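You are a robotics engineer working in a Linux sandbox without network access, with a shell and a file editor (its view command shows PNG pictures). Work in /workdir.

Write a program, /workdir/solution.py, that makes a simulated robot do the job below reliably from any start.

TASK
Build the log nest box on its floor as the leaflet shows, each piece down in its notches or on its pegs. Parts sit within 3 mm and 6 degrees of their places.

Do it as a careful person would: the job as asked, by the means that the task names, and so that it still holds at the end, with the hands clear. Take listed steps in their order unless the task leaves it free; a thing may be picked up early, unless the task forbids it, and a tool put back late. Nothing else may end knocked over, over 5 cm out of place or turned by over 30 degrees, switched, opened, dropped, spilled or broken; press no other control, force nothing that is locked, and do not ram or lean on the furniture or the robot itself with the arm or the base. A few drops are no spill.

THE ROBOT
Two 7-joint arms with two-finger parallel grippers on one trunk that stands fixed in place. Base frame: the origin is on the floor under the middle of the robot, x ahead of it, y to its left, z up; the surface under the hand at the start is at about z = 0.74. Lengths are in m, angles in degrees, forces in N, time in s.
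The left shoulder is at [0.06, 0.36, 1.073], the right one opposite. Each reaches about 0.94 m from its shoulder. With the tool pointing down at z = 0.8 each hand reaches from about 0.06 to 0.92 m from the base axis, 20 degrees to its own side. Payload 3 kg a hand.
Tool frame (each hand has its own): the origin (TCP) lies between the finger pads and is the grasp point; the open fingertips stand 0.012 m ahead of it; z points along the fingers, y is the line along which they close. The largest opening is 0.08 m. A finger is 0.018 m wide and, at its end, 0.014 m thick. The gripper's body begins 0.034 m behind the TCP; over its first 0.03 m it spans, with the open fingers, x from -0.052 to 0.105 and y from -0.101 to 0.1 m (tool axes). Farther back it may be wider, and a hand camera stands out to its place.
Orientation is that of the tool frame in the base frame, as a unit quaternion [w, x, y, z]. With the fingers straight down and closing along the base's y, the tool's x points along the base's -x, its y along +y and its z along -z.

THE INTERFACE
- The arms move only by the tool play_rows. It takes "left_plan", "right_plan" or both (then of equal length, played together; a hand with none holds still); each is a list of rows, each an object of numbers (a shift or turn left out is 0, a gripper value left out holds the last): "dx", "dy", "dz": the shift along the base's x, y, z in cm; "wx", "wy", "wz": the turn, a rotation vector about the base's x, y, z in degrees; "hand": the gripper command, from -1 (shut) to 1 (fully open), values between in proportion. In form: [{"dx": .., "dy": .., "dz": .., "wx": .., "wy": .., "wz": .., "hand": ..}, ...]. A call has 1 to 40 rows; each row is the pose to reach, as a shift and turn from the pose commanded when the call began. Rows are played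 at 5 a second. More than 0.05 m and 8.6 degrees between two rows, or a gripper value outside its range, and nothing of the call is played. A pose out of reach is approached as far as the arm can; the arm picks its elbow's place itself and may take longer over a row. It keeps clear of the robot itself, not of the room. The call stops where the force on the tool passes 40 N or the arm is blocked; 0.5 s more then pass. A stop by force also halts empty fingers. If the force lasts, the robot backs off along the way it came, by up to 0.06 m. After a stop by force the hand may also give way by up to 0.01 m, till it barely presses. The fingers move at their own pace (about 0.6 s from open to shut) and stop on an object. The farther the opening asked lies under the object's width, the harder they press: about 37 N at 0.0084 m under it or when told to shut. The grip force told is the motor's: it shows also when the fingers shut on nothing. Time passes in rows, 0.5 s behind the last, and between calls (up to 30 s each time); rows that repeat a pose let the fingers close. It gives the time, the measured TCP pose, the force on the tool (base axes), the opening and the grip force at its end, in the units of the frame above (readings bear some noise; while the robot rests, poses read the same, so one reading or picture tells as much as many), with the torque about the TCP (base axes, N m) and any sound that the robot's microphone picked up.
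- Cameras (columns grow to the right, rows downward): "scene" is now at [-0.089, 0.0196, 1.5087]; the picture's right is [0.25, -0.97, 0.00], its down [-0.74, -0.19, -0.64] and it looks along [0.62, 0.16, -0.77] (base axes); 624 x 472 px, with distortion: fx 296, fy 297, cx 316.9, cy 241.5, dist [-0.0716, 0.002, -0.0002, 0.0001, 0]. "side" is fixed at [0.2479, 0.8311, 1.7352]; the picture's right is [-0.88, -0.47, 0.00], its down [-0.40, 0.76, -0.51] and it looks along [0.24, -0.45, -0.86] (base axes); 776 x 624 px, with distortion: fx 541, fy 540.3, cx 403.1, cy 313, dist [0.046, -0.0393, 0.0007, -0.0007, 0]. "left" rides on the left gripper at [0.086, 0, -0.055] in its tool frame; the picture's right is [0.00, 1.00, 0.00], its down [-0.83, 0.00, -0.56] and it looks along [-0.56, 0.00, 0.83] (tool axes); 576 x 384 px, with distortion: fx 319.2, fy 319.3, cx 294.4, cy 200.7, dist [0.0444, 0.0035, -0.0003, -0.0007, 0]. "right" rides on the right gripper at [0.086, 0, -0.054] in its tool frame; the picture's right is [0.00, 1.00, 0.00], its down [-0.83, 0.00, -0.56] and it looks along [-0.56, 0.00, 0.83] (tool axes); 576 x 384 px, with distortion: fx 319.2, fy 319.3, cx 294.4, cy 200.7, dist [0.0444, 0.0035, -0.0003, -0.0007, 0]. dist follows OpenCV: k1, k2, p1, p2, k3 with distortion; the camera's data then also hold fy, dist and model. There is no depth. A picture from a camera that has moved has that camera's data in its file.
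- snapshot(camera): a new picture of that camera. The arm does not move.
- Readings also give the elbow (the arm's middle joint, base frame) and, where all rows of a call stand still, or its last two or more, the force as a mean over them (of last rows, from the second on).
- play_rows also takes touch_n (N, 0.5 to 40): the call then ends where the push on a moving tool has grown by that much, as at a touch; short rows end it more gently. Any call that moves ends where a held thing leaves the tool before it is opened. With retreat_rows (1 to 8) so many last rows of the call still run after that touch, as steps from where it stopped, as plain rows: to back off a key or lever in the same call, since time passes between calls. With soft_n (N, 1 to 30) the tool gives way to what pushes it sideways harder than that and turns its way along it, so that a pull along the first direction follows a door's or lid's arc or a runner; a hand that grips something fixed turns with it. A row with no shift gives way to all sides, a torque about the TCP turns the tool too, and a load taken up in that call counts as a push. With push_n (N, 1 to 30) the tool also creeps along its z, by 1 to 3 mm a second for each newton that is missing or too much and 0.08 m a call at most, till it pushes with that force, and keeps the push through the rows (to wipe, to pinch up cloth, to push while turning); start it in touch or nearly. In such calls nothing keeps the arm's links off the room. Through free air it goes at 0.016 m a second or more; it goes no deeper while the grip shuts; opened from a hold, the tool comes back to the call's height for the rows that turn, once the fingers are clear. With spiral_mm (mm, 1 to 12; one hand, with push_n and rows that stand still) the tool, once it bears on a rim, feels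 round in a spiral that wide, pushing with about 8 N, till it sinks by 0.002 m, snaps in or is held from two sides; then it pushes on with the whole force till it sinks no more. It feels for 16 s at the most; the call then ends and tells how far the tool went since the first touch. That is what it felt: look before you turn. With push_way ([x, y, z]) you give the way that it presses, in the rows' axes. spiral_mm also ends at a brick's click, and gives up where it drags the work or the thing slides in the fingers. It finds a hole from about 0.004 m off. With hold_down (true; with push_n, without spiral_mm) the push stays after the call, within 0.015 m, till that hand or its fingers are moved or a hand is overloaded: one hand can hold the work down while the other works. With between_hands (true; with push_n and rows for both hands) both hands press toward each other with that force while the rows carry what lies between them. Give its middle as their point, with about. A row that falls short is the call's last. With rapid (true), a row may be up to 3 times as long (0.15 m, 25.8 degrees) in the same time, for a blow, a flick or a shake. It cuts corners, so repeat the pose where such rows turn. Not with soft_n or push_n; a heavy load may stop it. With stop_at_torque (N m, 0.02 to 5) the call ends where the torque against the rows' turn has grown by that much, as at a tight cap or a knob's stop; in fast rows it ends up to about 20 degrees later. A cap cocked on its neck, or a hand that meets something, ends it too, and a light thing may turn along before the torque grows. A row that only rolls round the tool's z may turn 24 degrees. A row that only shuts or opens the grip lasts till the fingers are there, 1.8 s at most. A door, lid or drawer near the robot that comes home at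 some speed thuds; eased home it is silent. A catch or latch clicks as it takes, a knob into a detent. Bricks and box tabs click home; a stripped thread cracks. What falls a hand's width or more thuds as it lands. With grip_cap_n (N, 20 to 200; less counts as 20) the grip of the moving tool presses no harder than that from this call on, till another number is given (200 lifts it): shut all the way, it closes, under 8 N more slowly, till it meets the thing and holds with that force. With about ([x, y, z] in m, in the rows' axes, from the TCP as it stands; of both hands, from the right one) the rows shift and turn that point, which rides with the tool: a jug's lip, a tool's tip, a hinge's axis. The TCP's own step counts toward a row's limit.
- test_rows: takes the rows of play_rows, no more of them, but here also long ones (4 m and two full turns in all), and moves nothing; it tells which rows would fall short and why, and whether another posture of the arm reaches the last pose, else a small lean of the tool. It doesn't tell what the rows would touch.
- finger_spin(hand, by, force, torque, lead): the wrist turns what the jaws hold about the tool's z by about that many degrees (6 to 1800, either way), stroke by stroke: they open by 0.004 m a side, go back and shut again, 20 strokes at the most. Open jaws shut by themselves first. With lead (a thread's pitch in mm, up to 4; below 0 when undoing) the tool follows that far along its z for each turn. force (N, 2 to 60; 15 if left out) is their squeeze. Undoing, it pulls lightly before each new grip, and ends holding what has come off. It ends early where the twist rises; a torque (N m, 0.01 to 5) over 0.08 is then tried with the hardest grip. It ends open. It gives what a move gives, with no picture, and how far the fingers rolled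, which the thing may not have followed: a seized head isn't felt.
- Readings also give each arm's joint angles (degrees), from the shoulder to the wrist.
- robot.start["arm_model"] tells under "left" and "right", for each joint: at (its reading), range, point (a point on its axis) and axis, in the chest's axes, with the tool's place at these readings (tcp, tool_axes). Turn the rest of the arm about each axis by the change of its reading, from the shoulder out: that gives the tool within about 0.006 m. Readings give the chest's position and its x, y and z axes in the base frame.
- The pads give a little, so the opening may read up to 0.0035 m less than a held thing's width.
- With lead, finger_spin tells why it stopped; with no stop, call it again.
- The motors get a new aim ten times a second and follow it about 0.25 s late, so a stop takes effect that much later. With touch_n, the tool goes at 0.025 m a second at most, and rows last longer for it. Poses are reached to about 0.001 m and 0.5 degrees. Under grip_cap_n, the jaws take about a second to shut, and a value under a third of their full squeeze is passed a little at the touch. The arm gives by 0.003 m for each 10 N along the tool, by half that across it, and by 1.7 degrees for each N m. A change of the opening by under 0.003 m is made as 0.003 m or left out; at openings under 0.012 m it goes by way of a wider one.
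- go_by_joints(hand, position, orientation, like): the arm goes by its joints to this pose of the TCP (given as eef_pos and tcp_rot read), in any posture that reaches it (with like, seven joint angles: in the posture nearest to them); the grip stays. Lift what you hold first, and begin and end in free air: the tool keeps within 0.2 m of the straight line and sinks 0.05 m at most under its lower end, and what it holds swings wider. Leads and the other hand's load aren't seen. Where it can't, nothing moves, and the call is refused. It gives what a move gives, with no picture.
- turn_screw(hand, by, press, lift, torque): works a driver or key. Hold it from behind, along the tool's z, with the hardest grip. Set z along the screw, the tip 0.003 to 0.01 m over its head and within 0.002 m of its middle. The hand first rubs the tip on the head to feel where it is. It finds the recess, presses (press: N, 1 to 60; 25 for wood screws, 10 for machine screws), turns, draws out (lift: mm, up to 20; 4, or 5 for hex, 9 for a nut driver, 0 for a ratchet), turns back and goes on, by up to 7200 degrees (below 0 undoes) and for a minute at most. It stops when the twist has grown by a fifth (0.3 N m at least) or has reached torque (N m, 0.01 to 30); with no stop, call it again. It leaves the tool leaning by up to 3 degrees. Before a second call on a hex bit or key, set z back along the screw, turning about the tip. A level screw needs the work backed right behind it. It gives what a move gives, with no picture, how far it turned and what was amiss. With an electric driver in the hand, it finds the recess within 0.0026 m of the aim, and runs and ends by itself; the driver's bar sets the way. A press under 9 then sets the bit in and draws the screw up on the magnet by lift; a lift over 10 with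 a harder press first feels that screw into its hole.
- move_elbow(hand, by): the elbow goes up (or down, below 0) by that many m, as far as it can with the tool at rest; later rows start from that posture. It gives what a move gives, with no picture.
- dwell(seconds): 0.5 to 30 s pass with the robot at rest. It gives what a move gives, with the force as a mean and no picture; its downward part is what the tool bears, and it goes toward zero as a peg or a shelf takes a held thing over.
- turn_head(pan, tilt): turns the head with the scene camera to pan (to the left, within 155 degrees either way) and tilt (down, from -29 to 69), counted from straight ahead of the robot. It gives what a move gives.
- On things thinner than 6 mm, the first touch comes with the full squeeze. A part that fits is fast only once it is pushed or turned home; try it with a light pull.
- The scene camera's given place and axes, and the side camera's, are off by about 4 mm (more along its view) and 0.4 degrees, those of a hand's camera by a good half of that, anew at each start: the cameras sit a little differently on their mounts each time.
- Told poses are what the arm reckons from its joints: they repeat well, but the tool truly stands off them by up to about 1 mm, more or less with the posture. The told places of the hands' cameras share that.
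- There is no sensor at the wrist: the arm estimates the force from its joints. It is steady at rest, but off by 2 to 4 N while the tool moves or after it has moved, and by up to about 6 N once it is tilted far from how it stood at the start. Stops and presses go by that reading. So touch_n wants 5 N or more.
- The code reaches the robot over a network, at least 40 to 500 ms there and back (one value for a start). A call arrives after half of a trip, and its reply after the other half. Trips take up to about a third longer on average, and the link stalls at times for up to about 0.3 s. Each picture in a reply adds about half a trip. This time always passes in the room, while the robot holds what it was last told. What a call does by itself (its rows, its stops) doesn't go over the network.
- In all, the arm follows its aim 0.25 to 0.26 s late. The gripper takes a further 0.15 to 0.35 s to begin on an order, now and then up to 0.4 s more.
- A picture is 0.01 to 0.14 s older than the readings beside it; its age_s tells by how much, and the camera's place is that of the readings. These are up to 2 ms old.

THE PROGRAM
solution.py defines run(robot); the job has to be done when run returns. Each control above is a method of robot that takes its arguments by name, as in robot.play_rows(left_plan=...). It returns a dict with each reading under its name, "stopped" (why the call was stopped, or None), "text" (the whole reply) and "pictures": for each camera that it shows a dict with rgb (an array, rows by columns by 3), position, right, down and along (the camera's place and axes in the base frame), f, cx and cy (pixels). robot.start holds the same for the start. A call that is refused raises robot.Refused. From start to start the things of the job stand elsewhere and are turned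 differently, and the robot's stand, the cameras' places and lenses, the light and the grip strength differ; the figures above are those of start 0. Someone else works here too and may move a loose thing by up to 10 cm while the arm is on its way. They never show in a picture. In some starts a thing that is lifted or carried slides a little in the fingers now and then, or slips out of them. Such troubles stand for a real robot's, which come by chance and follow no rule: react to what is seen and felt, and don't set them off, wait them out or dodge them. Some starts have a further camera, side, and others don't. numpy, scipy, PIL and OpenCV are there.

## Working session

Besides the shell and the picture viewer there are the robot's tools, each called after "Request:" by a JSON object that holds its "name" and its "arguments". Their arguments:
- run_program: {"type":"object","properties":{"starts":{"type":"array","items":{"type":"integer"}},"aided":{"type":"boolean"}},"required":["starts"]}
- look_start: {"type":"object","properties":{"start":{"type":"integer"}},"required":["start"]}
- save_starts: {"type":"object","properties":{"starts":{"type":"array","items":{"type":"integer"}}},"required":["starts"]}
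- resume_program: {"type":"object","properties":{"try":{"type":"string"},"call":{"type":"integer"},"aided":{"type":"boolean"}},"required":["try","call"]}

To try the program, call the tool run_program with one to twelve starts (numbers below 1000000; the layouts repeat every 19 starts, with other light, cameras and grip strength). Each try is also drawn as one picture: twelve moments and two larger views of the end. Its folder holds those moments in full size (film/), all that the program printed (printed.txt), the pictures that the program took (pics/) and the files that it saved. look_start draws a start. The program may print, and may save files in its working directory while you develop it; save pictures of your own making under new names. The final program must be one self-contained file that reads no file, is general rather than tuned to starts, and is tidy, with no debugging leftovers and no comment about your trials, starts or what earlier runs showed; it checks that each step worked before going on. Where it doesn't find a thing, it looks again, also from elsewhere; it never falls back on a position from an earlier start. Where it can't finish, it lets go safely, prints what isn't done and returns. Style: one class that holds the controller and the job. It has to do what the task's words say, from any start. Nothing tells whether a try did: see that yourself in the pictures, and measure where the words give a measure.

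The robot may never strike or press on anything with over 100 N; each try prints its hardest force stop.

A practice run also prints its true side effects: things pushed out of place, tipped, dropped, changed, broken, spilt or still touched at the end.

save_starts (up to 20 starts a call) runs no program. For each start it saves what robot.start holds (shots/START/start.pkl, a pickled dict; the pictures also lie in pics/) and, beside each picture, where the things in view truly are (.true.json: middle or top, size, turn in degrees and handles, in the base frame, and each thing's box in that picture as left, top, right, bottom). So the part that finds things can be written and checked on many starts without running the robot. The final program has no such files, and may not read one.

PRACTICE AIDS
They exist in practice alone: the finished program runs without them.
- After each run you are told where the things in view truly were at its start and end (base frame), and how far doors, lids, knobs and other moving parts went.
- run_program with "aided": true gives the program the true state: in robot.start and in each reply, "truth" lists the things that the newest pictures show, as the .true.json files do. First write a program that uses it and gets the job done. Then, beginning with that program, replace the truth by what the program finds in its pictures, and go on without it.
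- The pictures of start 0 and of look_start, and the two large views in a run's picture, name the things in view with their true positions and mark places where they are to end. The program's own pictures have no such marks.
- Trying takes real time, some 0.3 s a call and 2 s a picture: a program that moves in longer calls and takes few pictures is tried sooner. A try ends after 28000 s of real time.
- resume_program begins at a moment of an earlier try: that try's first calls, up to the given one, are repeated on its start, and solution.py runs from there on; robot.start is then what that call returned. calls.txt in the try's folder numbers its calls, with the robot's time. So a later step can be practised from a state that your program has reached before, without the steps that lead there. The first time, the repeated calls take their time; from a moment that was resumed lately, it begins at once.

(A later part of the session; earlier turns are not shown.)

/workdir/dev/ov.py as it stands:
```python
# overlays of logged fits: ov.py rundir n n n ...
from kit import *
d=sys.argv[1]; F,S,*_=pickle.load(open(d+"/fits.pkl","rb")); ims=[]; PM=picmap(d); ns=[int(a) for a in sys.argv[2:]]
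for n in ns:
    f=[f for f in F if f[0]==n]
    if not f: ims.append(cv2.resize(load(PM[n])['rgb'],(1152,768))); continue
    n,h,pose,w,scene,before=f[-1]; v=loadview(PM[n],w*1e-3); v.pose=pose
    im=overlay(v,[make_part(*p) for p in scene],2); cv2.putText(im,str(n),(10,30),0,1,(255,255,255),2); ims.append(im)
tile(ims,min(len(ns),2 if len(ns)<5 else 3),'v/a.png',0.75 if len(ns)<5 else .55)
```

```bash
cd /workdir && grep -E "^\[(34[4-9]|35[0-9]|36[0-3]) " runs/034_start67/log.txt | cut -c1-190; echo; grep -E "^\[(35[4-9]|3[678][0-9]|390|4[2-4][0-9]) " runs/034_start65/log.txt | cut -c1-150; echo; grep -E "^\[(4[0-4]) " runs/034_start6[48]/log.txt | cut -c17-220
```

```text
[344 822s]    lower short -0.25 dF [-0.4  0.2 -0.7] w 0.0221 err [-0.2 -0.3 -0.3 -0.1  0.1  0.4]
[347 827s]    fit floor [ 0.2 -0.3 -0.4  0.1 -0.   0. ] like 0.61 agr 0.78 amt 1014 
[347 827s]    fit gable [ 1.7  0.2 -1.5  0.1 -0.3 -0. ] like 0.90 agr 0.84 amt 224 
[348 827s] == step 16 build_in right gable [ 0.789 -0.366] -> [0.515 0.121] cost 6.7 open 38 grip [ 0.  0. 51.  0.  0.  0.] 0s
[350 833s]    fit gable [-0.3 -0.2 -0.1 -0.  -0.  -0.1] like 0.93 agr 0.87 amt 224 
[352 840s] STOP right stopped in row 2 (right hand): the force on the tool passed its limit at 40 N (the readings are from after the stop); the commanded pose is now the measured one [0.79, 
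[356 850s]    search gable [ 2.6 -0.7 -1.2 -0.1  0.3  0.5] agr 0.88
[356 850s]    fit floor [ 0.2 -0.3  0.9  0.1  0.   0.1] like 0.70 agr 0.73 amt 911 
[358 852s]    search gable [ 2.9 -0.7 -1.   0.   0.2  0.4] agr 0.88
[358 852s]    fit floor [ 0.1  0.4  0.6  0.1  0.  -0.2] like 0.81 agr 0.66 amt 911 
[359 857s]    lower short 0.21 dF [ 1.4  1.  -0.4] w 0.0216 err [-0.1  0.2  0.2  0.1  0.   0. ]
[362 861s]    fit floor [ 0.  -0.2  0.1  0.1  0.1  0.1] like 0.73 agr 0.71 amt 1130 
[362 861s]    fit gable [ 0.6 -0.3 -1.  -0.1 -0.3 -0.5] like 0.90 agr 0.82 amt 224 

[358 714s]    search roof [-0.2  0.9  0.5  0.2  0.3  0.2] agr 0.71
[358 714s]    fit floor [ 0.1 -0.8 -0.  -0.   0.1 -0.3] like 0.80 agr 0.76 amt 611 
[360 716s]    search roof [-0.1  1.2  0.4  0.3 -0.   0.1] agr 0.73
[360 716s]    fit floor [ 0.1  0.1  0.1 -0.1  0.1 -0. ] like 0.86 agr 0.81 amt 647 
[361 720s]    lower short 0.98 dF [0.8 1.4 3. ] w 0.0138 err [ 1.3  0.2  1.1  0.3 -0.1 -0.1]
[364 724s]    fit floor [-0.1 -0.6  0.6 -0.   0.  -0.2] like 0.71 agr 0.83 amt 720 
[364 724s]    fit roof [ 1.2 -0.7  0.4 -0.1 -0.2 -0. ] like 0.83 agr 0.85 amt 310 
[365 724s] == step 20 build_in left chimney [ 0.579 -0.19 ] -> [0.599 0.281] cost 7.1 open 36 grip [ 0.  0. 19.  0.  0.  0.] 1s
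[367 731s]    fit chimney [0.7 0.5 0.1 0.  0.  0.1] like 0.77 agr 0.77 amt 75 
[372 744s]    search chimney [ 0.   1.3  0.2  0.5 -0.9 -0.3] agr 0.56
[372 744s]    fit floor [ 0.4  0.8  1.8 -0.  -0.   0.3] like 0.00 agr 0.74 amt 1073 
[374 746s]    search chimney [-0.   1.5  0.6  0.3 -1.1 -0.3] agr 0.65
[374 746s]    fit floor [ 0.2  0.   1.9 -0.  -0.  -0.1] like 0.21 agr 0.66 amt 1005 
[375 749s] STOP left stopped in row 8 (left hand): the force on the tool changed by as much as was asked; the commanded pose now lies on the row's lin
[375 749s]    lower short 12.32 dF [-0.4  0.   1.5] w 0.0198 err [ 0.2 -0.7 12.3 -0.5  0.3  0.1]
[377 750s]    search chimney [ 0.1  1.3  0.5  0.4 -0.9 -0.3] agr 0.57
[377 750s]    fit floor [ 0.1  0.1  1.9  0.   0.  -0. ] like 0.36 agr 0.65 amt 1020 
[378 754s] STOP left stopped in row 11 (left hand): the force on the tool changed by as much as was asked; the commanded pose now lies on the row's li
[378 754s]    lower short 11.81 dF [-0.4 -0.7  1.8] w 0.0198 err [ 0.6  0.4 11.8  0.2  0.   0.1]
[380 755s]    search chimney [-0.   1.3  0.6  0.5 -0.9 -0.3] agr 0.65
[380 755s]    fit floor [ 0.3 -0.2  1.9 -0.  -0.  -0. ] like 0.17 agr 0.65 amt 1016 
[381 758s] STOP left stopped in row 10 (left hand): the force on the tool changed by as much as was asked; the commanded pose now lies on the row's li
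[381 758s]    lower short 14.18 dF [-0.1  0.   1.1] w 0.0198 err [ 0.1 -0.3 14.2  0.2  0.1 -0.1]
[383 759s]    search chimney [ 1.   0.5 -0.6 -0.  -0.3  0.7] agr 0.50
[383 759s]    fit floor [ 0.3 -0.1  1.9  0.   0.  -0. ] like 0.21 agr 0.66 amt 1025 
[384 762s] STOP left stopped in row 12 (left hand): the force on the tool changed by as much as was asked; the commanded pose now lies on the row's li
[384 762s]    lower short 10.07 dF [ 1.1  1.4 -0.4] w 0.0198 err [ 1.1 -0.2 10.1 -0.3 -0.3  0.1]
[386 764s]    search chimney [ 0.2  1.3  0.4  0.5 -0.7 -0.3] agr 0.53
[386 764s]    fit floor [-0.7 -0.   1.9 -0.1 -0.  -0. ] like 0.45 agr 0.63 amt 1016 
[387 767s] STOP left stopped in row 10 (left hand): the force on the tool changed by as much as was asked; the commanded pose now lies on the row's li
[387 767s]    lower short 13.78 dF [ 1.4 -0.4  1.8] w 0.0198 err [ 0.   0.6 13.8 -0.2  0.1 -0.1]
[389 768s]    search chimney [-0.1  0.1 -0.2 -0.1 -0.2 -0. ] agr 0.41
[389 768s]    fit floor [ 0.2  0.2  1.7 -0.  -0.  -0. ] like 0.00 agr 0.65 amt 1039 
[390 771s] STOP left stopped in row 9 (left hand): the force on the tool changed by as much as was asked; the commanded pose now lies on the row's lin
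[390 771s]    lower short 13.49 dF [1.8 0.9 2.2] w 0.0198 err [ 0.5 -0.5 13.5  0.2  0.4 -0.3]
[390 771s] PRINT Piece 20: the chimney does not go down.
[428 826s] survey from 399 house 19 {'chimney': 1} [0.94] 9s
[430 839s] == step 20 build_in left chimney [0.6   0.476] -> [0.599 0.282] cost 10.4 open 36 grip [ 0.  0. 19.  0.  0.  0.] 1s
[432 844s]    fit chimney [-0.4  0.4  0.1  0.   0.  -0.2] like 0.83 agr 0.83 amt 74 
[437 856s]    search chimney [ 0.7  1.4  0.4  0.3 -1.  -0.3] agr 0.62
[437 856s]    fit floor [ 0.3 -0.1  1.7 -0.   0.  -0.1] like 0.00 agr 0.72 amt 1079 
[439 858s]    search chimney [ 0.8  1.3  0.8  0.4 -0.5 -0.3] agr 0.64
[439 858s]    fit floor [ 0.1  0.3  1.9 -0.  -0.   0. ] like 0.02 agr 0.64 amt 1000 
[440 862s]    lower short 0.59 dF [0.2 1.  2. ] w 0.0198 err [-0.1 -0.8  0.6 -0.1  0.1  0.1]
[443 866s]    fit floor [ 0.1 -0.4  0.2 -0.   0.  -0. ] like 0.00 agr 0.75 amt 1052 
[443 866s]    fit chimney [ 0.  -0.8  0.4 -0.2  0.  -0.1] like 0.79 agr 0.79 amt 70 

/log.txt:[40 96s] == step 1 build_in left long log [0.532 0.423] -> [0.453 0.239] cost 7.6 open 38 grip [-30.    0.    4.5   0.    0.    0. ] 4s
/log.txt:[42 105s]    fit long log [-0.4  1.1  0.2 -0.   0.   0.1] like 0.89 agr 0.91 amt 280 rolled 0.69
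/log.txt:[43 110s] STOP left stopped in row 17 (left hand): the force on the tool changed by as much as was asked; the commanded pose now lies on the row's line, as far along as the tool got [0.5314, 0.39
/log.txt:[43 110s] PRINT Piece 1: the left hand met something.
/log.txt:[40 96s] == step 1 build_in left long log [0.437 0.423] -> [0.472 0.148] cost 8.1 open 38 grip [-18.    0.    4.5   0.    0.    0. ] 4s
/log.txt:[42 109s]    fit long log [0.6 0.4 0.3 0.  0.  0. ] like 0.72 agr 0.74 amt 286 rolled 0.56
/log.txt:[43 114s] STOP left stopped in row 17 (left hand): the force on the tool changed by as much as was asked; the commanded pose now lies on the row's line, as far along as the tool got [0.4367, 0.43
/log.txt:[43 114s] PRINT Piece 1: the left hand met something.
```

```bash
cd /workdir && grep -E "^\[(15[0-9]|16[0-1]|44[0-5]|47[5-9]|51[0-9]) " runs/034_start75/log.txt | cut -c1-170; python3 dev/ov.py runs/034_start75 160 445 479 512
```

```text
[150 320s]    fit roof [ 1.3  0.1 -0.5 -0.   0.  -0.1] like 0.92 agr 0.94 amt 252 
[155 333s]    search roof [-1.  -0.6  0.1 -0.1 -0.2 -0.2] agr 0.90
[157 339s] STOP left stopped in row 17 (left hand): the force on the tool changed by as much as was asked; the commanded pose now lies on the row's line, as far along as 
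[157 339s]    lower short 4.43 dF [ 0.1 -2.7  0.7] w 0.0136 err [ 0.5 -0.   4.4  0.3  0.2 -0.1]
[160 343s]    fit roof [ 2.8  0.1  0.5 -0.  -0.   0.2] like 0.66 agr 0.65 amt 254 
[440 927s]    search long log [-1.6  0.2 -0.4 -0.2  0.2  0.1] agr 0.86
[442 932s]    lower short -0.12 dF [0.4 0.7 0.7] w 0.022 err [ 0.3  0.2 -0.1 -0.1 -0.  -0.1]
[445 936s]    fit long log [ 0.3  0.4 -0.1 -0.   0.  -0.1] like 0.87 agr 0.87 amt 268 rolled 0.60
[445 936s] PRINT Piece 14: a roof is no longer where it was.
[476 991s] UNWIND right [-20.1, -21.0, -19.9, 135.7, -5.9, 80.4, 6.3]
[477 991s] == step 14 build_in left long log [0.768 0.404] -> [0.558 0.142] cost 7.0 open 38 grip [-18.    0.    4.5   0.    0.    0. ] 1s
[479 995s]    fit long log [ 0.1  0.5 -0.1 -0.   0.  -0.1] like 0.90 agr 0.91 amt 283 rolled 0.69
[479 995s] PRINT Piece 14: a roof is no longer where it was.
[510 1063s] == step 14 fetch left roof [0.793 0.62 ] -> [0.672 0.5  ] cost 3.1 open 30 grip [-15.    0.   19.5   0.    0.    0. ] 1s
[512 1066s]    fit roof [-0.4  0.7 -0.3  0.1 -0.2 -0. ] like 0.88 agr 0.93 amt 253 
[517 1076s]    search roof [-0.1  0.1  0.1  0.   0.3 -0.1] agr 0.93
[519 1082s]    lower short 0.26 dF [1.4 1.1 2.4] w 0.0136 err [ 0.6 -0.2  0.3 -0.2 -0.1  0.1]
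```

View /workdir/v/a.png

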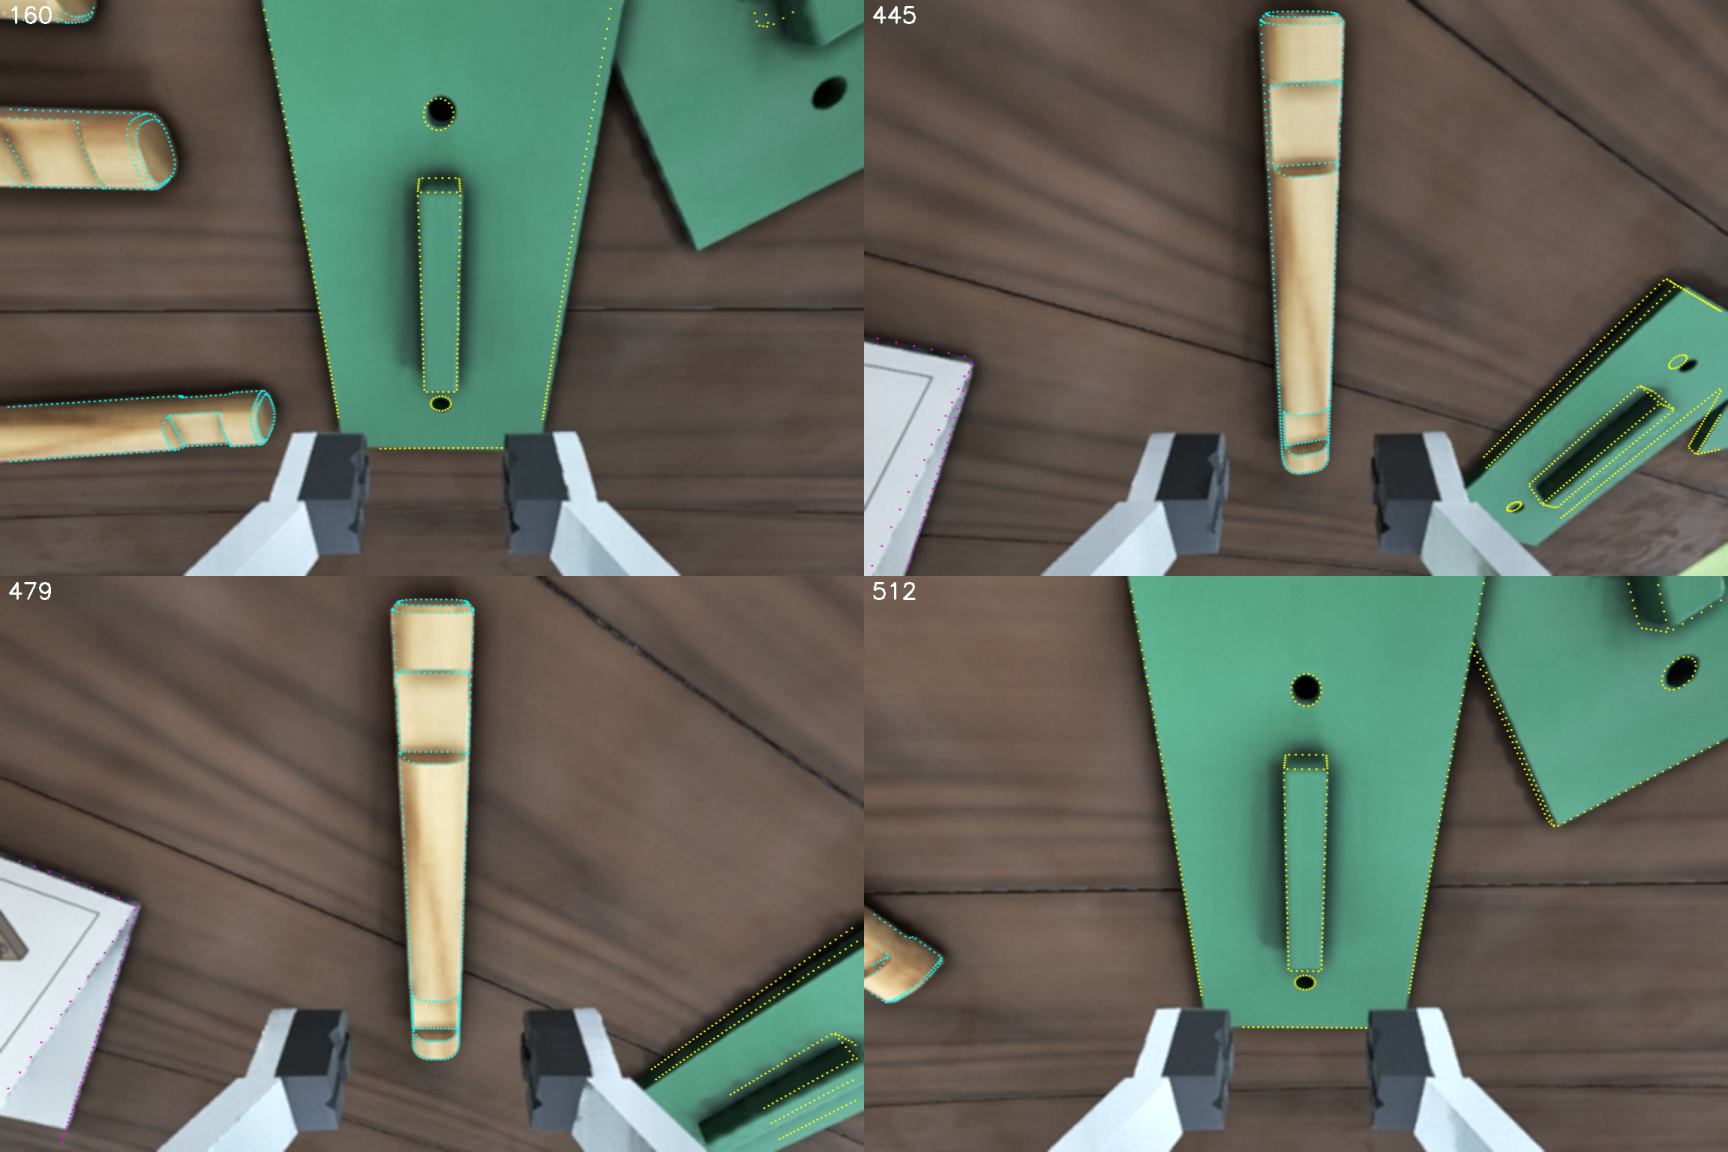

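```bash
cd /workdir; ls; ls src dev runs | head -120; wc -l src/*; ps aux | grep -E "python|mc.py" | head; df -h . | tail -1
```

```text
alltrue.txt
dev
exp
pics
runs
shots
solution.py
src
src_old1
src_old2
src_old3
src_old4
src_old5
start0
v
dev:
base.py
crop.py
drift.py
ed.py
ends.py
ev.sh
fit1.pkl
fit1.py
fit2.pkl
fit2.py
fit3.pkl
fit3.py
fit4.py
geo.py
kit.py
mc.py
moved.py
ov.py
shapefit.py
sheet.py
slides.py
sumlog.py
surv.py
t1.py
t10.py
t11.py
t12.py
t13.py
t14.py
t15.py
t16.py
t17.py
t18.py
t19.py
t2.py
t20.py
t21.py
t22.py
t23.py
t24.py
t25.py
t26.py
t27.py
t28.py
t29.py
t3.py
t30.py
t31.py
t32.py
t33.py
t34.py
t35.py
t36.py
t37.py
t38.py
t4.py
t5.py
t6.py
t7.py
t8.py
t9.py
tl.py
tr.py

runs:
003_start0
004_start0
005_start0
005_start1
005_start2
005_start3
005_start4
005_start5
005_start6
005_start7
005_start8
005_start9
006_start0
007_start0
007_start18
007_start2
007_start3
007_start5
007_start8
008_start0
009_start0
009_start1
010_start1
010_start2
010_start3
010_start4
010_start5
010_start6
010_start7
010_start8
011_start11
011_start13
011_start14
011_start7
012_start0
012_start3
013_start0
014_start26
014_start30
014_start32
014_start33
015_start28
015_start29
015_start37
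015_start51
016_start28
016_start31
016_start34
016_start35
017_start34
017_start35
018_start34
019_start28
020_start38
  261 src/a_shapes.py
  417 src/b_vision.py
  126 src/c_arm.py
  225 src/d_job.py
  546 src/e_job.py
  135 src/z_dev.py
 1710 total
agent     3546  0.0  0.0   4324  2692 ?        S    09:16   0:00 grep -E python|mc.py
/dev/vda        252G  2.8G   79G   4% /
```

```bash
cd /workdir; tail -30 /tmp/mcA.txt; kill 3115; cat src/a_shapes.py src/c_arm.py
```

```text
109 OK 21 t38 FETCH(0.48,-0.10) r ridge c15.3 o38 r0p-12 
110 OK 20 t32  
111 OK 22 t36 SHOVE(0.71,0.16) l roof c-38.3 o0 r0p0; FETCH(0.60,0.38) l roof c3.3 o30 
112 OK 20 t26  
113 OK 24 t28 SHOVE(0.75,0.21) l roof c-37.5 o0 r0p0; FETCH(0.74,0.64) l roof c3.3 o30; FETCH(0.55,-0.03) r short c23.0 o29 r-16p0; FETCH(0.77,0.40) l long  c19.2 o32 r12p0 
114 OK 23 t30 SHOVE(0.72,0.20) l roof c-37.9 o0 r0p0; FETCH(0.79,0.60) l roof c4.1 o30; SHOVE(0.74,0.66) l roof c-50.9 o0 r0p0 
115 OK 21 t26 FETCH(0.70,0.79) l roof c3.9 o30 
116 OK 21 t29 FETCH(0.67,0.38) l roof c3.8 o30 
117 OK 20 t23  
118 OK 20 t27  
119 OK 22 t26 FETCH(0.72,0.40) l roof c4.2 o30; FETCH(0.55,0.38) l long  c24.6 o29 r20p0 
120 OK 20 t29  
121 OK 20 t27  
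122 OK 22 t24 SHOVE(0.86,0.63) l long  c-22.6 o0 r-28p0; FETCH(0.77,0.57) l long  c23.1 o29 r-20p0 
123 OK 21 t26 FETCH(0.55,-0.05) r gable c1.7 o38 
124 OK 21 t27 FETCH(0.70,0.31) l long  c16.0 o38 r-7p0 
125 OK 20 t25  
126 OK 22 t26 FETCH(0.43,0.72) l roof c4.1 o30; FETCH(0.62,0.33) l long  c16.4 o38 r0p-22 
127 OK 22 t29 FETCH(0.50,0.67) l roof c4.6 o30; FETCH(0.72,0.38) l long  c13.2 o38 
128 OK 21 t28 FETCH(0.46,-0.08) l ridge c13.3 o38 
129 OK 22 t30 FETCH(0.77,0.57) l roof c3.2 o30; FETCH(0.62,0.36) l long  c13.2 o38 
130 OK 20 t30  
131 OK 21 t28 FETCH(0.58,-0.10) l roof c3.6 o30 
132 OK 22 t31 FETCH(0.58,-0.00) r short c18.5 o38 r-7p-12; FETCH(0.60,0.43) l roof c5.2 o30 
133 OK 21 t26 FETCH(0.62,0.43) l roof c7.0 o30 r0p-12 
134 OK 22 t30 FETCH(0.70,0.45) l roof c7.7 o30 r0p-22; FETCH(0.70,0.09) l ridge c15.6 o38 r0p-22 
135 OK 21 t27 FETCH(0.53,0.52) l roof c4.7 o30 
136 OK 22 t37 FETCH(0.55,0.04) r short c15.9 o38 r0p-12; FETCH(0.65,0.48) l roof c4.3 o30 
137 OK 20 t34  
138 OK 21 t32 FETCH(0.74,0.28) l long  c23.9 o29 r-20p0 
"""Builds the log nest box of the leaflet with two arms and their hand cameras.

Poses are 4 x 4 matrices in the base frame, in metres; shapes are drawn in millimetres.
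"""
from collections import Counter
from functools import cache, partial
from itertools import chain, islice, product
from types import SimpleNamespace as Record

import cv2
import numpy as np
from numpy.linalg import inv, norm
from scipy.ndimage import gaussian_filter1d
from scipy.spatial import ConvexHull
from scipy.spatial.transform import Rotation

MM = 1e-3
TABLE = 0.74
UP = (0, 0, 1)
HANDS = ("left", "right")


def changed(record, **fields):
    return Record(**{**vars(record), **fields})


def cheapest(records, count=None):
    return sorted(records, key=lambda record: record.cost)[:count]


def other_than(hand):
    return HANDS[hand == "left"]


# ---------------------------------------------------------------- poses

def frame(x=0.0, y=0.0, z=0.0, yaw=0.0, pitch=0.0, roll=0.0):
    pose = np.eye(4)
    pose[:3, :3] = Rotation.from_euler("ZYX", [yaw, pitch, roll], degrees=True).as_matrix()
    pose[:3, 3] = x, y, z
    return pose


def twist(motion):
    """The pose made of a shift and a rotation vector."""
    pose = frame(*motion[:3])
    pose[:3, :3] = Rotation.from_rotvec(motion[3:]).as_matrix()
    return pose


def untwist(pose):
    return np.r_[pose[:3, 3], Rotation.from_matrix(pose[:3, :3]).as_rotvec()]


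def raised(pose, distance, way=UP):
    return frame(*np.multiply(way, distance * MM)) @ pose


def apply(pose, points):
    return points @ pose[:3, :3].T + pose[:3, 3]


def apart(a, b):
    """Distance and angle (degrees) between two poses."""
    motion = untwist(inv(a) @ b)
    return norm(motion[:3]), np.degrees(norm(motion[3:]))


def spread(x, y, z, roll, pitch, yaw):
    """How far a pose may be off along and about its own axes, from mm and degrees."""
    return np.r_[np.multiply([x, y, z], MM), np.radians([roll, pitch, yaw])]


# ---------------------------------------------------------------- shapes

def box(x0, x1, y0, y1, z0, z1):
    return np.array([[[x0, y0, z], [x1, y0, z], [x1, y1, z], [x0, y1, z]] for z in (z0, z1)], float)


def lathe(*profile):
    angle = np.linspace(0, 2 * np.pi, 20, endpoint=False)
    return np.array([np.c_[r * np.cos(angle), r * np.sin(angle), 0 * angle + z] for r, z in profile])


def prism(section, half_depth):
    """An outline in x and z, drawn out along y."""
    return np.array([[(x, y, z) for x, z in section] for y in (-half_depth, half_depth)], float)


def peg(height):
    return lathe((3.75, 0), (3.75, height - 1.3), (2.5, height))


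def log_body(length, notch, half=False):
    """Rings of a notched log along x, and the convex solids that fill it."""
    z = np.array([0, 3, 5.5, 7.5, 9, 10, 10.6, 10.9, 11])
    y = (11 ** 3 - z ** 3) ** (1 / 3)
    y, z = np.r_[y, -y[-2::-1]], np.r_[z, z[-2::-1]]
    if not half:
        y, z = np.r_[y, -y[1:-1]], np.r_[z, -z[1:-1]]
    cut = np.clip(z, -5.5, 5.5)
    flare, flat = abs(z - cut) * 2 / 5.5, 0 * z
    end = [(notch - 11.35 - flare, y, z), (notch - 11.35 + flat, y, cut), (notch + 11.35 + flat, y, cut),
           (notch + 11.35 + flare, y, z), (length / 2 - 1.5 + flat, y, z), (length / 2 + flat, 0.86 * y, 0.86 * z)]
    end = np.transpose(end, (0, 2, 1))
    rings = np.concatenate([end[::-1] * [-1, 1, 1], end])
    coarse = rings[:, ::2]
    return rings, [coarse[[0, 2]], coarse[[3, 8]], coarse[[5, 6]], coarse[[9, 11]]]


def edge_samples(rings, step):
    """Points on the edges of a lofted body: place, direction and the normals of the two faces."""
    after = np.roll(rings, -1, axis=1)
    caps = [np.broadcast_to(np.cross(a, b).sum(0), rings[:1].shape)
            for a, b in ((after[0], rings[0]), (rings[-1], after[-1]))]
    faces = np.concatenate([caps[0], np.cross(after[:-1] - rings[1:], after[1:] - rings[:-1]), caps[1]])
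    faces *= np.sign(caps[1][0, 0] @ (rings[-1] - rings[0]).mean(0))
    faces /= norm(faces, axis=2, keepdims=True) + 1e-9
    pairs = ((rings, rings[:-1]), (after, rings[1:]), (faces[:-1], faces[1:-1]),
             (faces[1:], np.roll(faces[1:-1], 1, axis=1)))
    start, end, one, other = (np.vstack([a.reshape(-1, 3), b.reshape(-1, 3)]) for a, b in pairs)
    length = norm(end - start, axis=1)
    real = (length > 1e-3) & (norm(one, axis=1) * norm(other, axis=1) > 0.5) & ((one * other).sum(1) < 0.99999)
    count = np.ceil(length / step).astype(int) * real
    i = np.repeat(np.arange(len(count)), count)
    share = (np.arange(len(i)) - (count.cumsum() - count)[i] + 0.5) / count[i]
    along = (end - start)[i]
    return (start[i] + along * share[:, None]) * MM, along / count[i, None] * MM, one[i], other[i]


def make_shape(bodies, solids, step=2.5):
    """Edge samples for fitting, convex solids for hiding, and a cloud of surface points for clearances."""
    points, pieces, one, other = map(np.vstack, zip(*(edge_samples(rings, step) for rings in bodies)))
    low, high = points.min(0), points.max(0)
    hulls = [ConvexHull(s.reshape(-1, 3) * MM) for s in (box(*np.c_[low, high].ravel() / MM), *solids)]
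    planes = [np.unique(hull.equations.round(7), axis=0) for hull in hulls]
    blend = np.array([(i, j, 30 - i - j) for i in range(31) for j in range(31 - i)]) / 30
    skin = np.vstack([points] + [(blend @ hull.points[hull.simplices]).reshape(-1, 3) for hull in hulls[1:]])
    _, sparse = np.unique(np.round(skin / (2.2 * step * MM)) @ [1e6, 1e3, 1], return_index=True)
    return Record(points=points, pieces=pieces, normals=(one, other), sharp=(one * other).sum(1) < 0.8,
                  low=low, high=high, bounds=planes[0], solids=planes[1:], cloud=skin[sparse])


def make_shapes():
    long, long_solids = log_body(188, 66)
    short, short_solids = log_body(152, 48)
    spike = peg(14) + [0, 0, 11]

    board = box(-105, 105, -85, 85, 0, 20)
    sill, sill_solids = log_body(152, 48, half=True)
    sills = [[s[..., [1, 0, 2]] + [x, 0, 20] for x in (-66, 66)] for s in (sill, *sill_solids)]

    notch = [(34.4, 0), (36.65, 5.5), (59.35, 5.5), (61.6, 0)]
    side = notch + [(76, 0), (76, 12.7), (13.3, 61.6), (12.2, 61.6), (11.4, 56)]
    gable = prism(side + [(-x, z) for x, z in side[::-1]], 11)
    slope, pin = gable[:, [1, 2, 5, 6, 8]], apply(frame(52.7, 0, 30.8, pitch=38), peg(12.3))
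    pins = [pin, pin * [-1, 1, 1]]

    panel = [box(-98, 98, -50, 50, 0, 6), box(-45, 45, -7, 7, 6, 19.5)]
    holes = [lathe((4.9, 0), (4.9, 6)) + [x, 0, 0] for x in (-66, 66)]
    chimney = lathe((10, 0), (10, 34), (12.5, 34.1), (12.5, 36), (0.3, 43.5))
    stand = prism([(0, 0), (125, 270), (250, 0)], 210)
    return {
        "floor": make_shape([board, *sills[0]], [board, *sum(sills[1:], [])]),
        "long log": make_shape([long], long_solids),
        "short log": make_shape([short], short_solids),
        "ridge": make_shape([long, spike], [*long_solids, spike]),
        "gable": make_shape([gable, *pins], [gable[:, [0, 8, 9, 17]], slope, slope * [-1, 1, 1], *pins]),
        "roof": make_shape(panel + holes, panel),
        "chimney": make_shape([chimney], [chimney[:2], chimney[2:]], step=1.5),
        "leaflet": make_shape([stand], [stand], step=5),
    }


SHAPES = make_shapes()
LOGS = ("long log", "short log", "ridge")
UPRIGHT = frame()


def make_part(kind, pose):
    return Record(kind=kind, shape=SHAPES[kind], pose=pose)


@cache
def lies(kind):
    """The ways in which a part can lie on the table."""
    if kind == "chimney":
        return [UPRIGHT, frame(pitch=86), frame(pitch=-86)]
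    return [UPRIGHT, frame(roll=90), frame(roll=-90)] if kind in (*LOGS, "gable") else [UPRIGHT]


def lie_of(part):
    return max(lies(part.kind), key=lambda lie: lie[2, :3] @ part.pose[2, :3])


def level(part):
    """The part's frame without its lie, so that z points up."""
    return part.pose @ inv(lie_of(part))


def heading(pose):
    return np.degrees(np.arctan2(pose[1, 0], pose[0, 0]))


def resting(kind, x, y, yaw, lie=UPRIGHT):
    """The pose of a part that lies on the table."""
    return frame(x, y, TABLE - (SHAPES[kind].points @ lie[2, :3]).min(), yaw) @ lie


def settled(part):
    """The pose that the part would have if it lay flat on the table where it is."""
    return resting(part.kind, *part.pose[:2, 3], heading(level(part)), lie_of(part))


def askew(part):
    """Whether the part leans or lies on something else."""
    return norm(apply(part.pose - settled(part), part.shape.cloud), axis=1).mean() > 2.5 * MM


def cloud_of(parts):
    return np.vstack([np.zeros((0, 3))] + [apply(part.pose, part.shape.cloud) for part in parts])


def without(parts, *left_out):
    return [part for part in parts if all(part is not other for other in left_out)]


def distance(part, other):
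    return norm((part.pose - other.pose)[:2, 3])


def core_of(shape):
    """Points a little way under a shape's surface."""
    return 0.8 * shape.cloud + 0.2 * shape.cloud.mean(0)


def clashes(part, others):
    """Whether a good share of the part lies within the others."""
    core = apply(part.pose, core_of(part.shape)[::3])
    inside = np.zeros(len(core), bool)
    for other in others:
        for solid in other.shape.solids if distance(part, other) < 0.4 else ():
            inside |= (apply(inv(other.pose), core) @ solid[:, :3].T + solid[:, 3] < 0).all(1)
    return inside.mean() > 0.15


def leaflet_steps():
    """The pieces in the leaflet's order, each with its place in the floor's frame."""
    steps = []
    for course in range(7):
        z = (31.1 + 11.1 * course) * MM
        for side in (-1, 1):
            steps.append(("short log", frame(side * 66 * MM, 0, z, 90)) if course % 2 else
                         ("long log", frame(0, side * 48 * MM, z)))
    steps += [("gable", frame(side * 66 * MM, 0, 97.8 * MM, 90)) for side in (-1, 1)]
    steps += [("ridge", frame(z=159.4 * MM))]
    steps += [("roof", frame(0, side * 53.7 * MM, 127.9 * MM, roll=-side * 38)) for side in (-1, 1)]
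    return steps + [("chimney", frame(z=170.4 * MM))]


STEPS = leaflet_steps()


# ---------------------------------------------------------------- the hand and its ways to hold a part

DOWN = np.diag([-1.0, 1.0, -1.0, 1.0])
WRIST_BACK, WRIST_ASIDE, ARM_LENGTH = 0.207, 0.088, 0.714
# kind: width, height of the grasp point, and its shifts towards the hand's camera to build and to fetch with (mm)
GRASPS = {
    "long log": (22, 4.5, (18, 30, 4, 40, -15), (-35, 85, -85)),
    "short log": (22, 4.5, (3, 14, 24, -12, -24), (67, -67)),
    "ridge": (22, 4.5, (18, 30, 40, -18), (-35, 85, -85)),
    "gable": (22, 51, (0,), ()),
    "roof": (14, 19.5, (0, 15, -15, 28), ()),
    "chimney": (20, 19, (0,), ()),
}
# kind: width, place along the part's upright (mm) and turn (degrees) of the grips for one that lies on its side
SIDE_GRASPS = {"gable": [(56, 28, 0)], "chimney": [(20, 16, 0), (43, 21.5, 90)]}


@cache
def turns(kind):
    """The turns about its own upright that leave a part looking the same."""
    return [frame(yaw=yaw) for yaw in range(0, 360, 30 if kind == "chimney" else 180)]


def hand_boxes(shut, opening):
    """The hand as columns along the tool's z (mm): from x, to x, from |y|, to |y|, and how far ahead each reaches."""
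    inner, outer = shut / 2, opening / 2
    fingers = [(-9, 9, inner, outer + 14, 12), (-10, 10, inner, outer + 20, -7), (-11, 11, inner, outer + 27, -14)]
    body = [(-35, 35, -1, 104, -31), (-55, -30, -1, 21, -42), (30, 116, -1, 21, -41), (-98, 98, -1, 98, -102)]
    return np.array(fingers + body)


def gap_to(cloud, tool, boxes):
    """The least distance (mm, 40 at most) between the hand's columns and the cloud."""
    local = apply(inv(tool), cloud) / MM
    local = local[(abs(local[:, :2]) < 160).all(1) & (local[:, 2] < boxes[:, 4].max() + 40)]
    x, y, z = local[:, :1], abs(local[:, 1:2]), local[:, 2:]
    x0, x1, y0, y1, ahead = boxes.T
    return np.maximum.reduce([x0 - x, x - x1, np.where(y0 < 0, -99, y0 - y), y - y1, z - ahead]).min(initial=40)


def gap_to_table(tool, boxes):
    corners = np.array([(x, y, b[4]) for b in boxes for x in b[:2] for y in (b[3], -b[3])]) * MM
    return (apply(tool, corners)[:, 2].min() - TABLE) / MM


def grips_from_above(width, height, shifts, ends=(), rolls=()):
    """Grips with the hand upright, pitched or rolled. A rough one serves to fetch a part, not to build with."""
    for (rank, shift), pitch, roll in product(enumerate(shifts + ends), (0, 12, -12, 22, -22, 32, 42), (0, *rolls)):
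        lean = frame(-shift * MM, 0, 0 if roll else height * MM, roll=roll) @ frame(pitch=pitch)
        tilt = np.radians(abs(pitch))
        back = 9 * np.tan(tilt) - 12 * (1 / np.cos(tilt) - 1)
        if roll:
            back += height + roll ** 2 / 100 + abs(roll) / 7
        rough = bool(roll or shift in ends)
        cost = 0.4 * rank + abs(pitch) / 8 + abs(roll) / 2 + 8 * rough
        yield Record(pose=lean @ frame(z=back * MM) @ DOWN, width=width, cost=cost, rough=rough)


@cache
def grips(kind, rough=False):
    """Ways to hold a part, upright or fallen, the plainest first. Each has the tool's pose in the part's frame."""
    found = list(grips_from_above(*GRASPS[kind], (7, -7, 12, -12, 16, -16, 20, -20) if kind in LOGS else ()))
    for lie in lies(kind)[1:]:
        if kind in LOGS:
            found += [changed(grip, pose=inv(lie) @ grip.pose, rough=True) for grip in found if grip.pose[2, 2] < -0.5]
        for width, height, yaw in SIDE_GRASPS.get(kind, ()):
            found += [changed(grip, pose=frame(z=height * MM) @ inv(lie) @ frame(yaw=yaw) @ grip.pose, rough=True)
                      for grip in grips_from_above(width, 4.5, (0,))]
    for pitch in (45, -45, 60, -60) if kind == "chimney" else ():
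        pose = frame(z=14 * MM, pitch=pitch) @ frame(z=7.5 * MM) @ DOWN
        found.append(Record(pose=pose, width=20, cost=5, rough=False))
    clear = [grip for grip in cheapest(found) if rough or not grip.rough
             if gap_to(SHAPES[kind].cloud, grip.pose, hand_boxes(grip.width + 12, grip.width + 12)) > 0.8]
    return [changed(grip, hand=hand) for grip in clear for hand in HANDS]


def make_hold(grip, pose, opening, berth):
    """A grip on a part at that pose, with the fingers' opening and the cost of the hand's berth there."""
    return Record(grip=grip, pose=pose, opening=opening, berth=berth, cost=grip.cost + berth)


def grips_of(holds):
    return list({id(hold.grip): hold.grip for hold in holds}.values())


def fingertips(part):
    """Tool poses, in the part's level frame, that set the shut fingertips on a broad face, each with its lean."""
    points = apply(lie_of(part), part.shape.cloud)
    middle, top, end = points[:, 1].mean(), points[abs(points[:, 0]) > 5 * MM, 2].max(), points[:, 0].max() - 12 * MM
    spots = [(x, middle, top) for x in ((20 * MM, -20 * MM, end, -end) if part.kind in LOGS else (0,))]
    if part.kind == "roof":
        spots = [(0, side * 32 * MM, 6 * MM) for side in (1, -1)]
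    for spot, yaw, pitch in product(spots, range(0, 360, 90), (0, 28, -28, 42, -42)):
        tips = frame(*spot, yaw, pitch) @ frame(-9 * np.sign(pitch) * MM, 0, 12 * MM) @ DOWN
        if gap_to(points, raised(tips, 2), hand_boxes(0, 0)) > 0:
            yield tips, abs(pitch)


def slides(part):
    """Paths, in its level frame, along which fingertips on its top can drag a part without tipping it over."""
    flat = part.kind == "roof" or (part.kind == "gable" and lie_of(part) is not UPRIGHT)
    paths = [np.linspace(0, axis * length, 13) for axis in np.eye(3)[: 1 + flat] for length in (12, 30, 60)]
    if part.kind in LOGS:
        # dragged straight sideways a log would roll, so it goes in a zigzag
        paths.append(np.linspace(0, [0, 20, 0], 33) + np.outer(np.resize([0, 5, 10, 5, 0, -5, -10, -5], 33), [1, 0, 0]))
    return [sign * path * MM for path in paths for sign in (1, -1)]


def second_grip(part):
    """How the second hand takes a log or a gable over from the hand that found it on its side."""
    return frame(55 * MM, 0, part.shape.low[2] + 17.5 * MM, pitch=45) @ DOWN


def meeting(part, grip):
    """Where a part is handed over: before the chest, with each hand leaning in from its own side."""
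    first, second = grip.pose[:3, 2], second_grip(part)[:3, 2]
    left, up = (second - first) * (1 if grip.hand == "left" else -1), -first - second
    pose = np.eye(4)
    pose[:3, :3] = [axis / norm(axis) for axis in (np.cross(left, up), left, up)]
    return frame(0.46, 0, TABLE + 0.32, pitch=-25) @ pose


def backed(tool, distance):
    return tool @ frame(z=-distance * MM)
```

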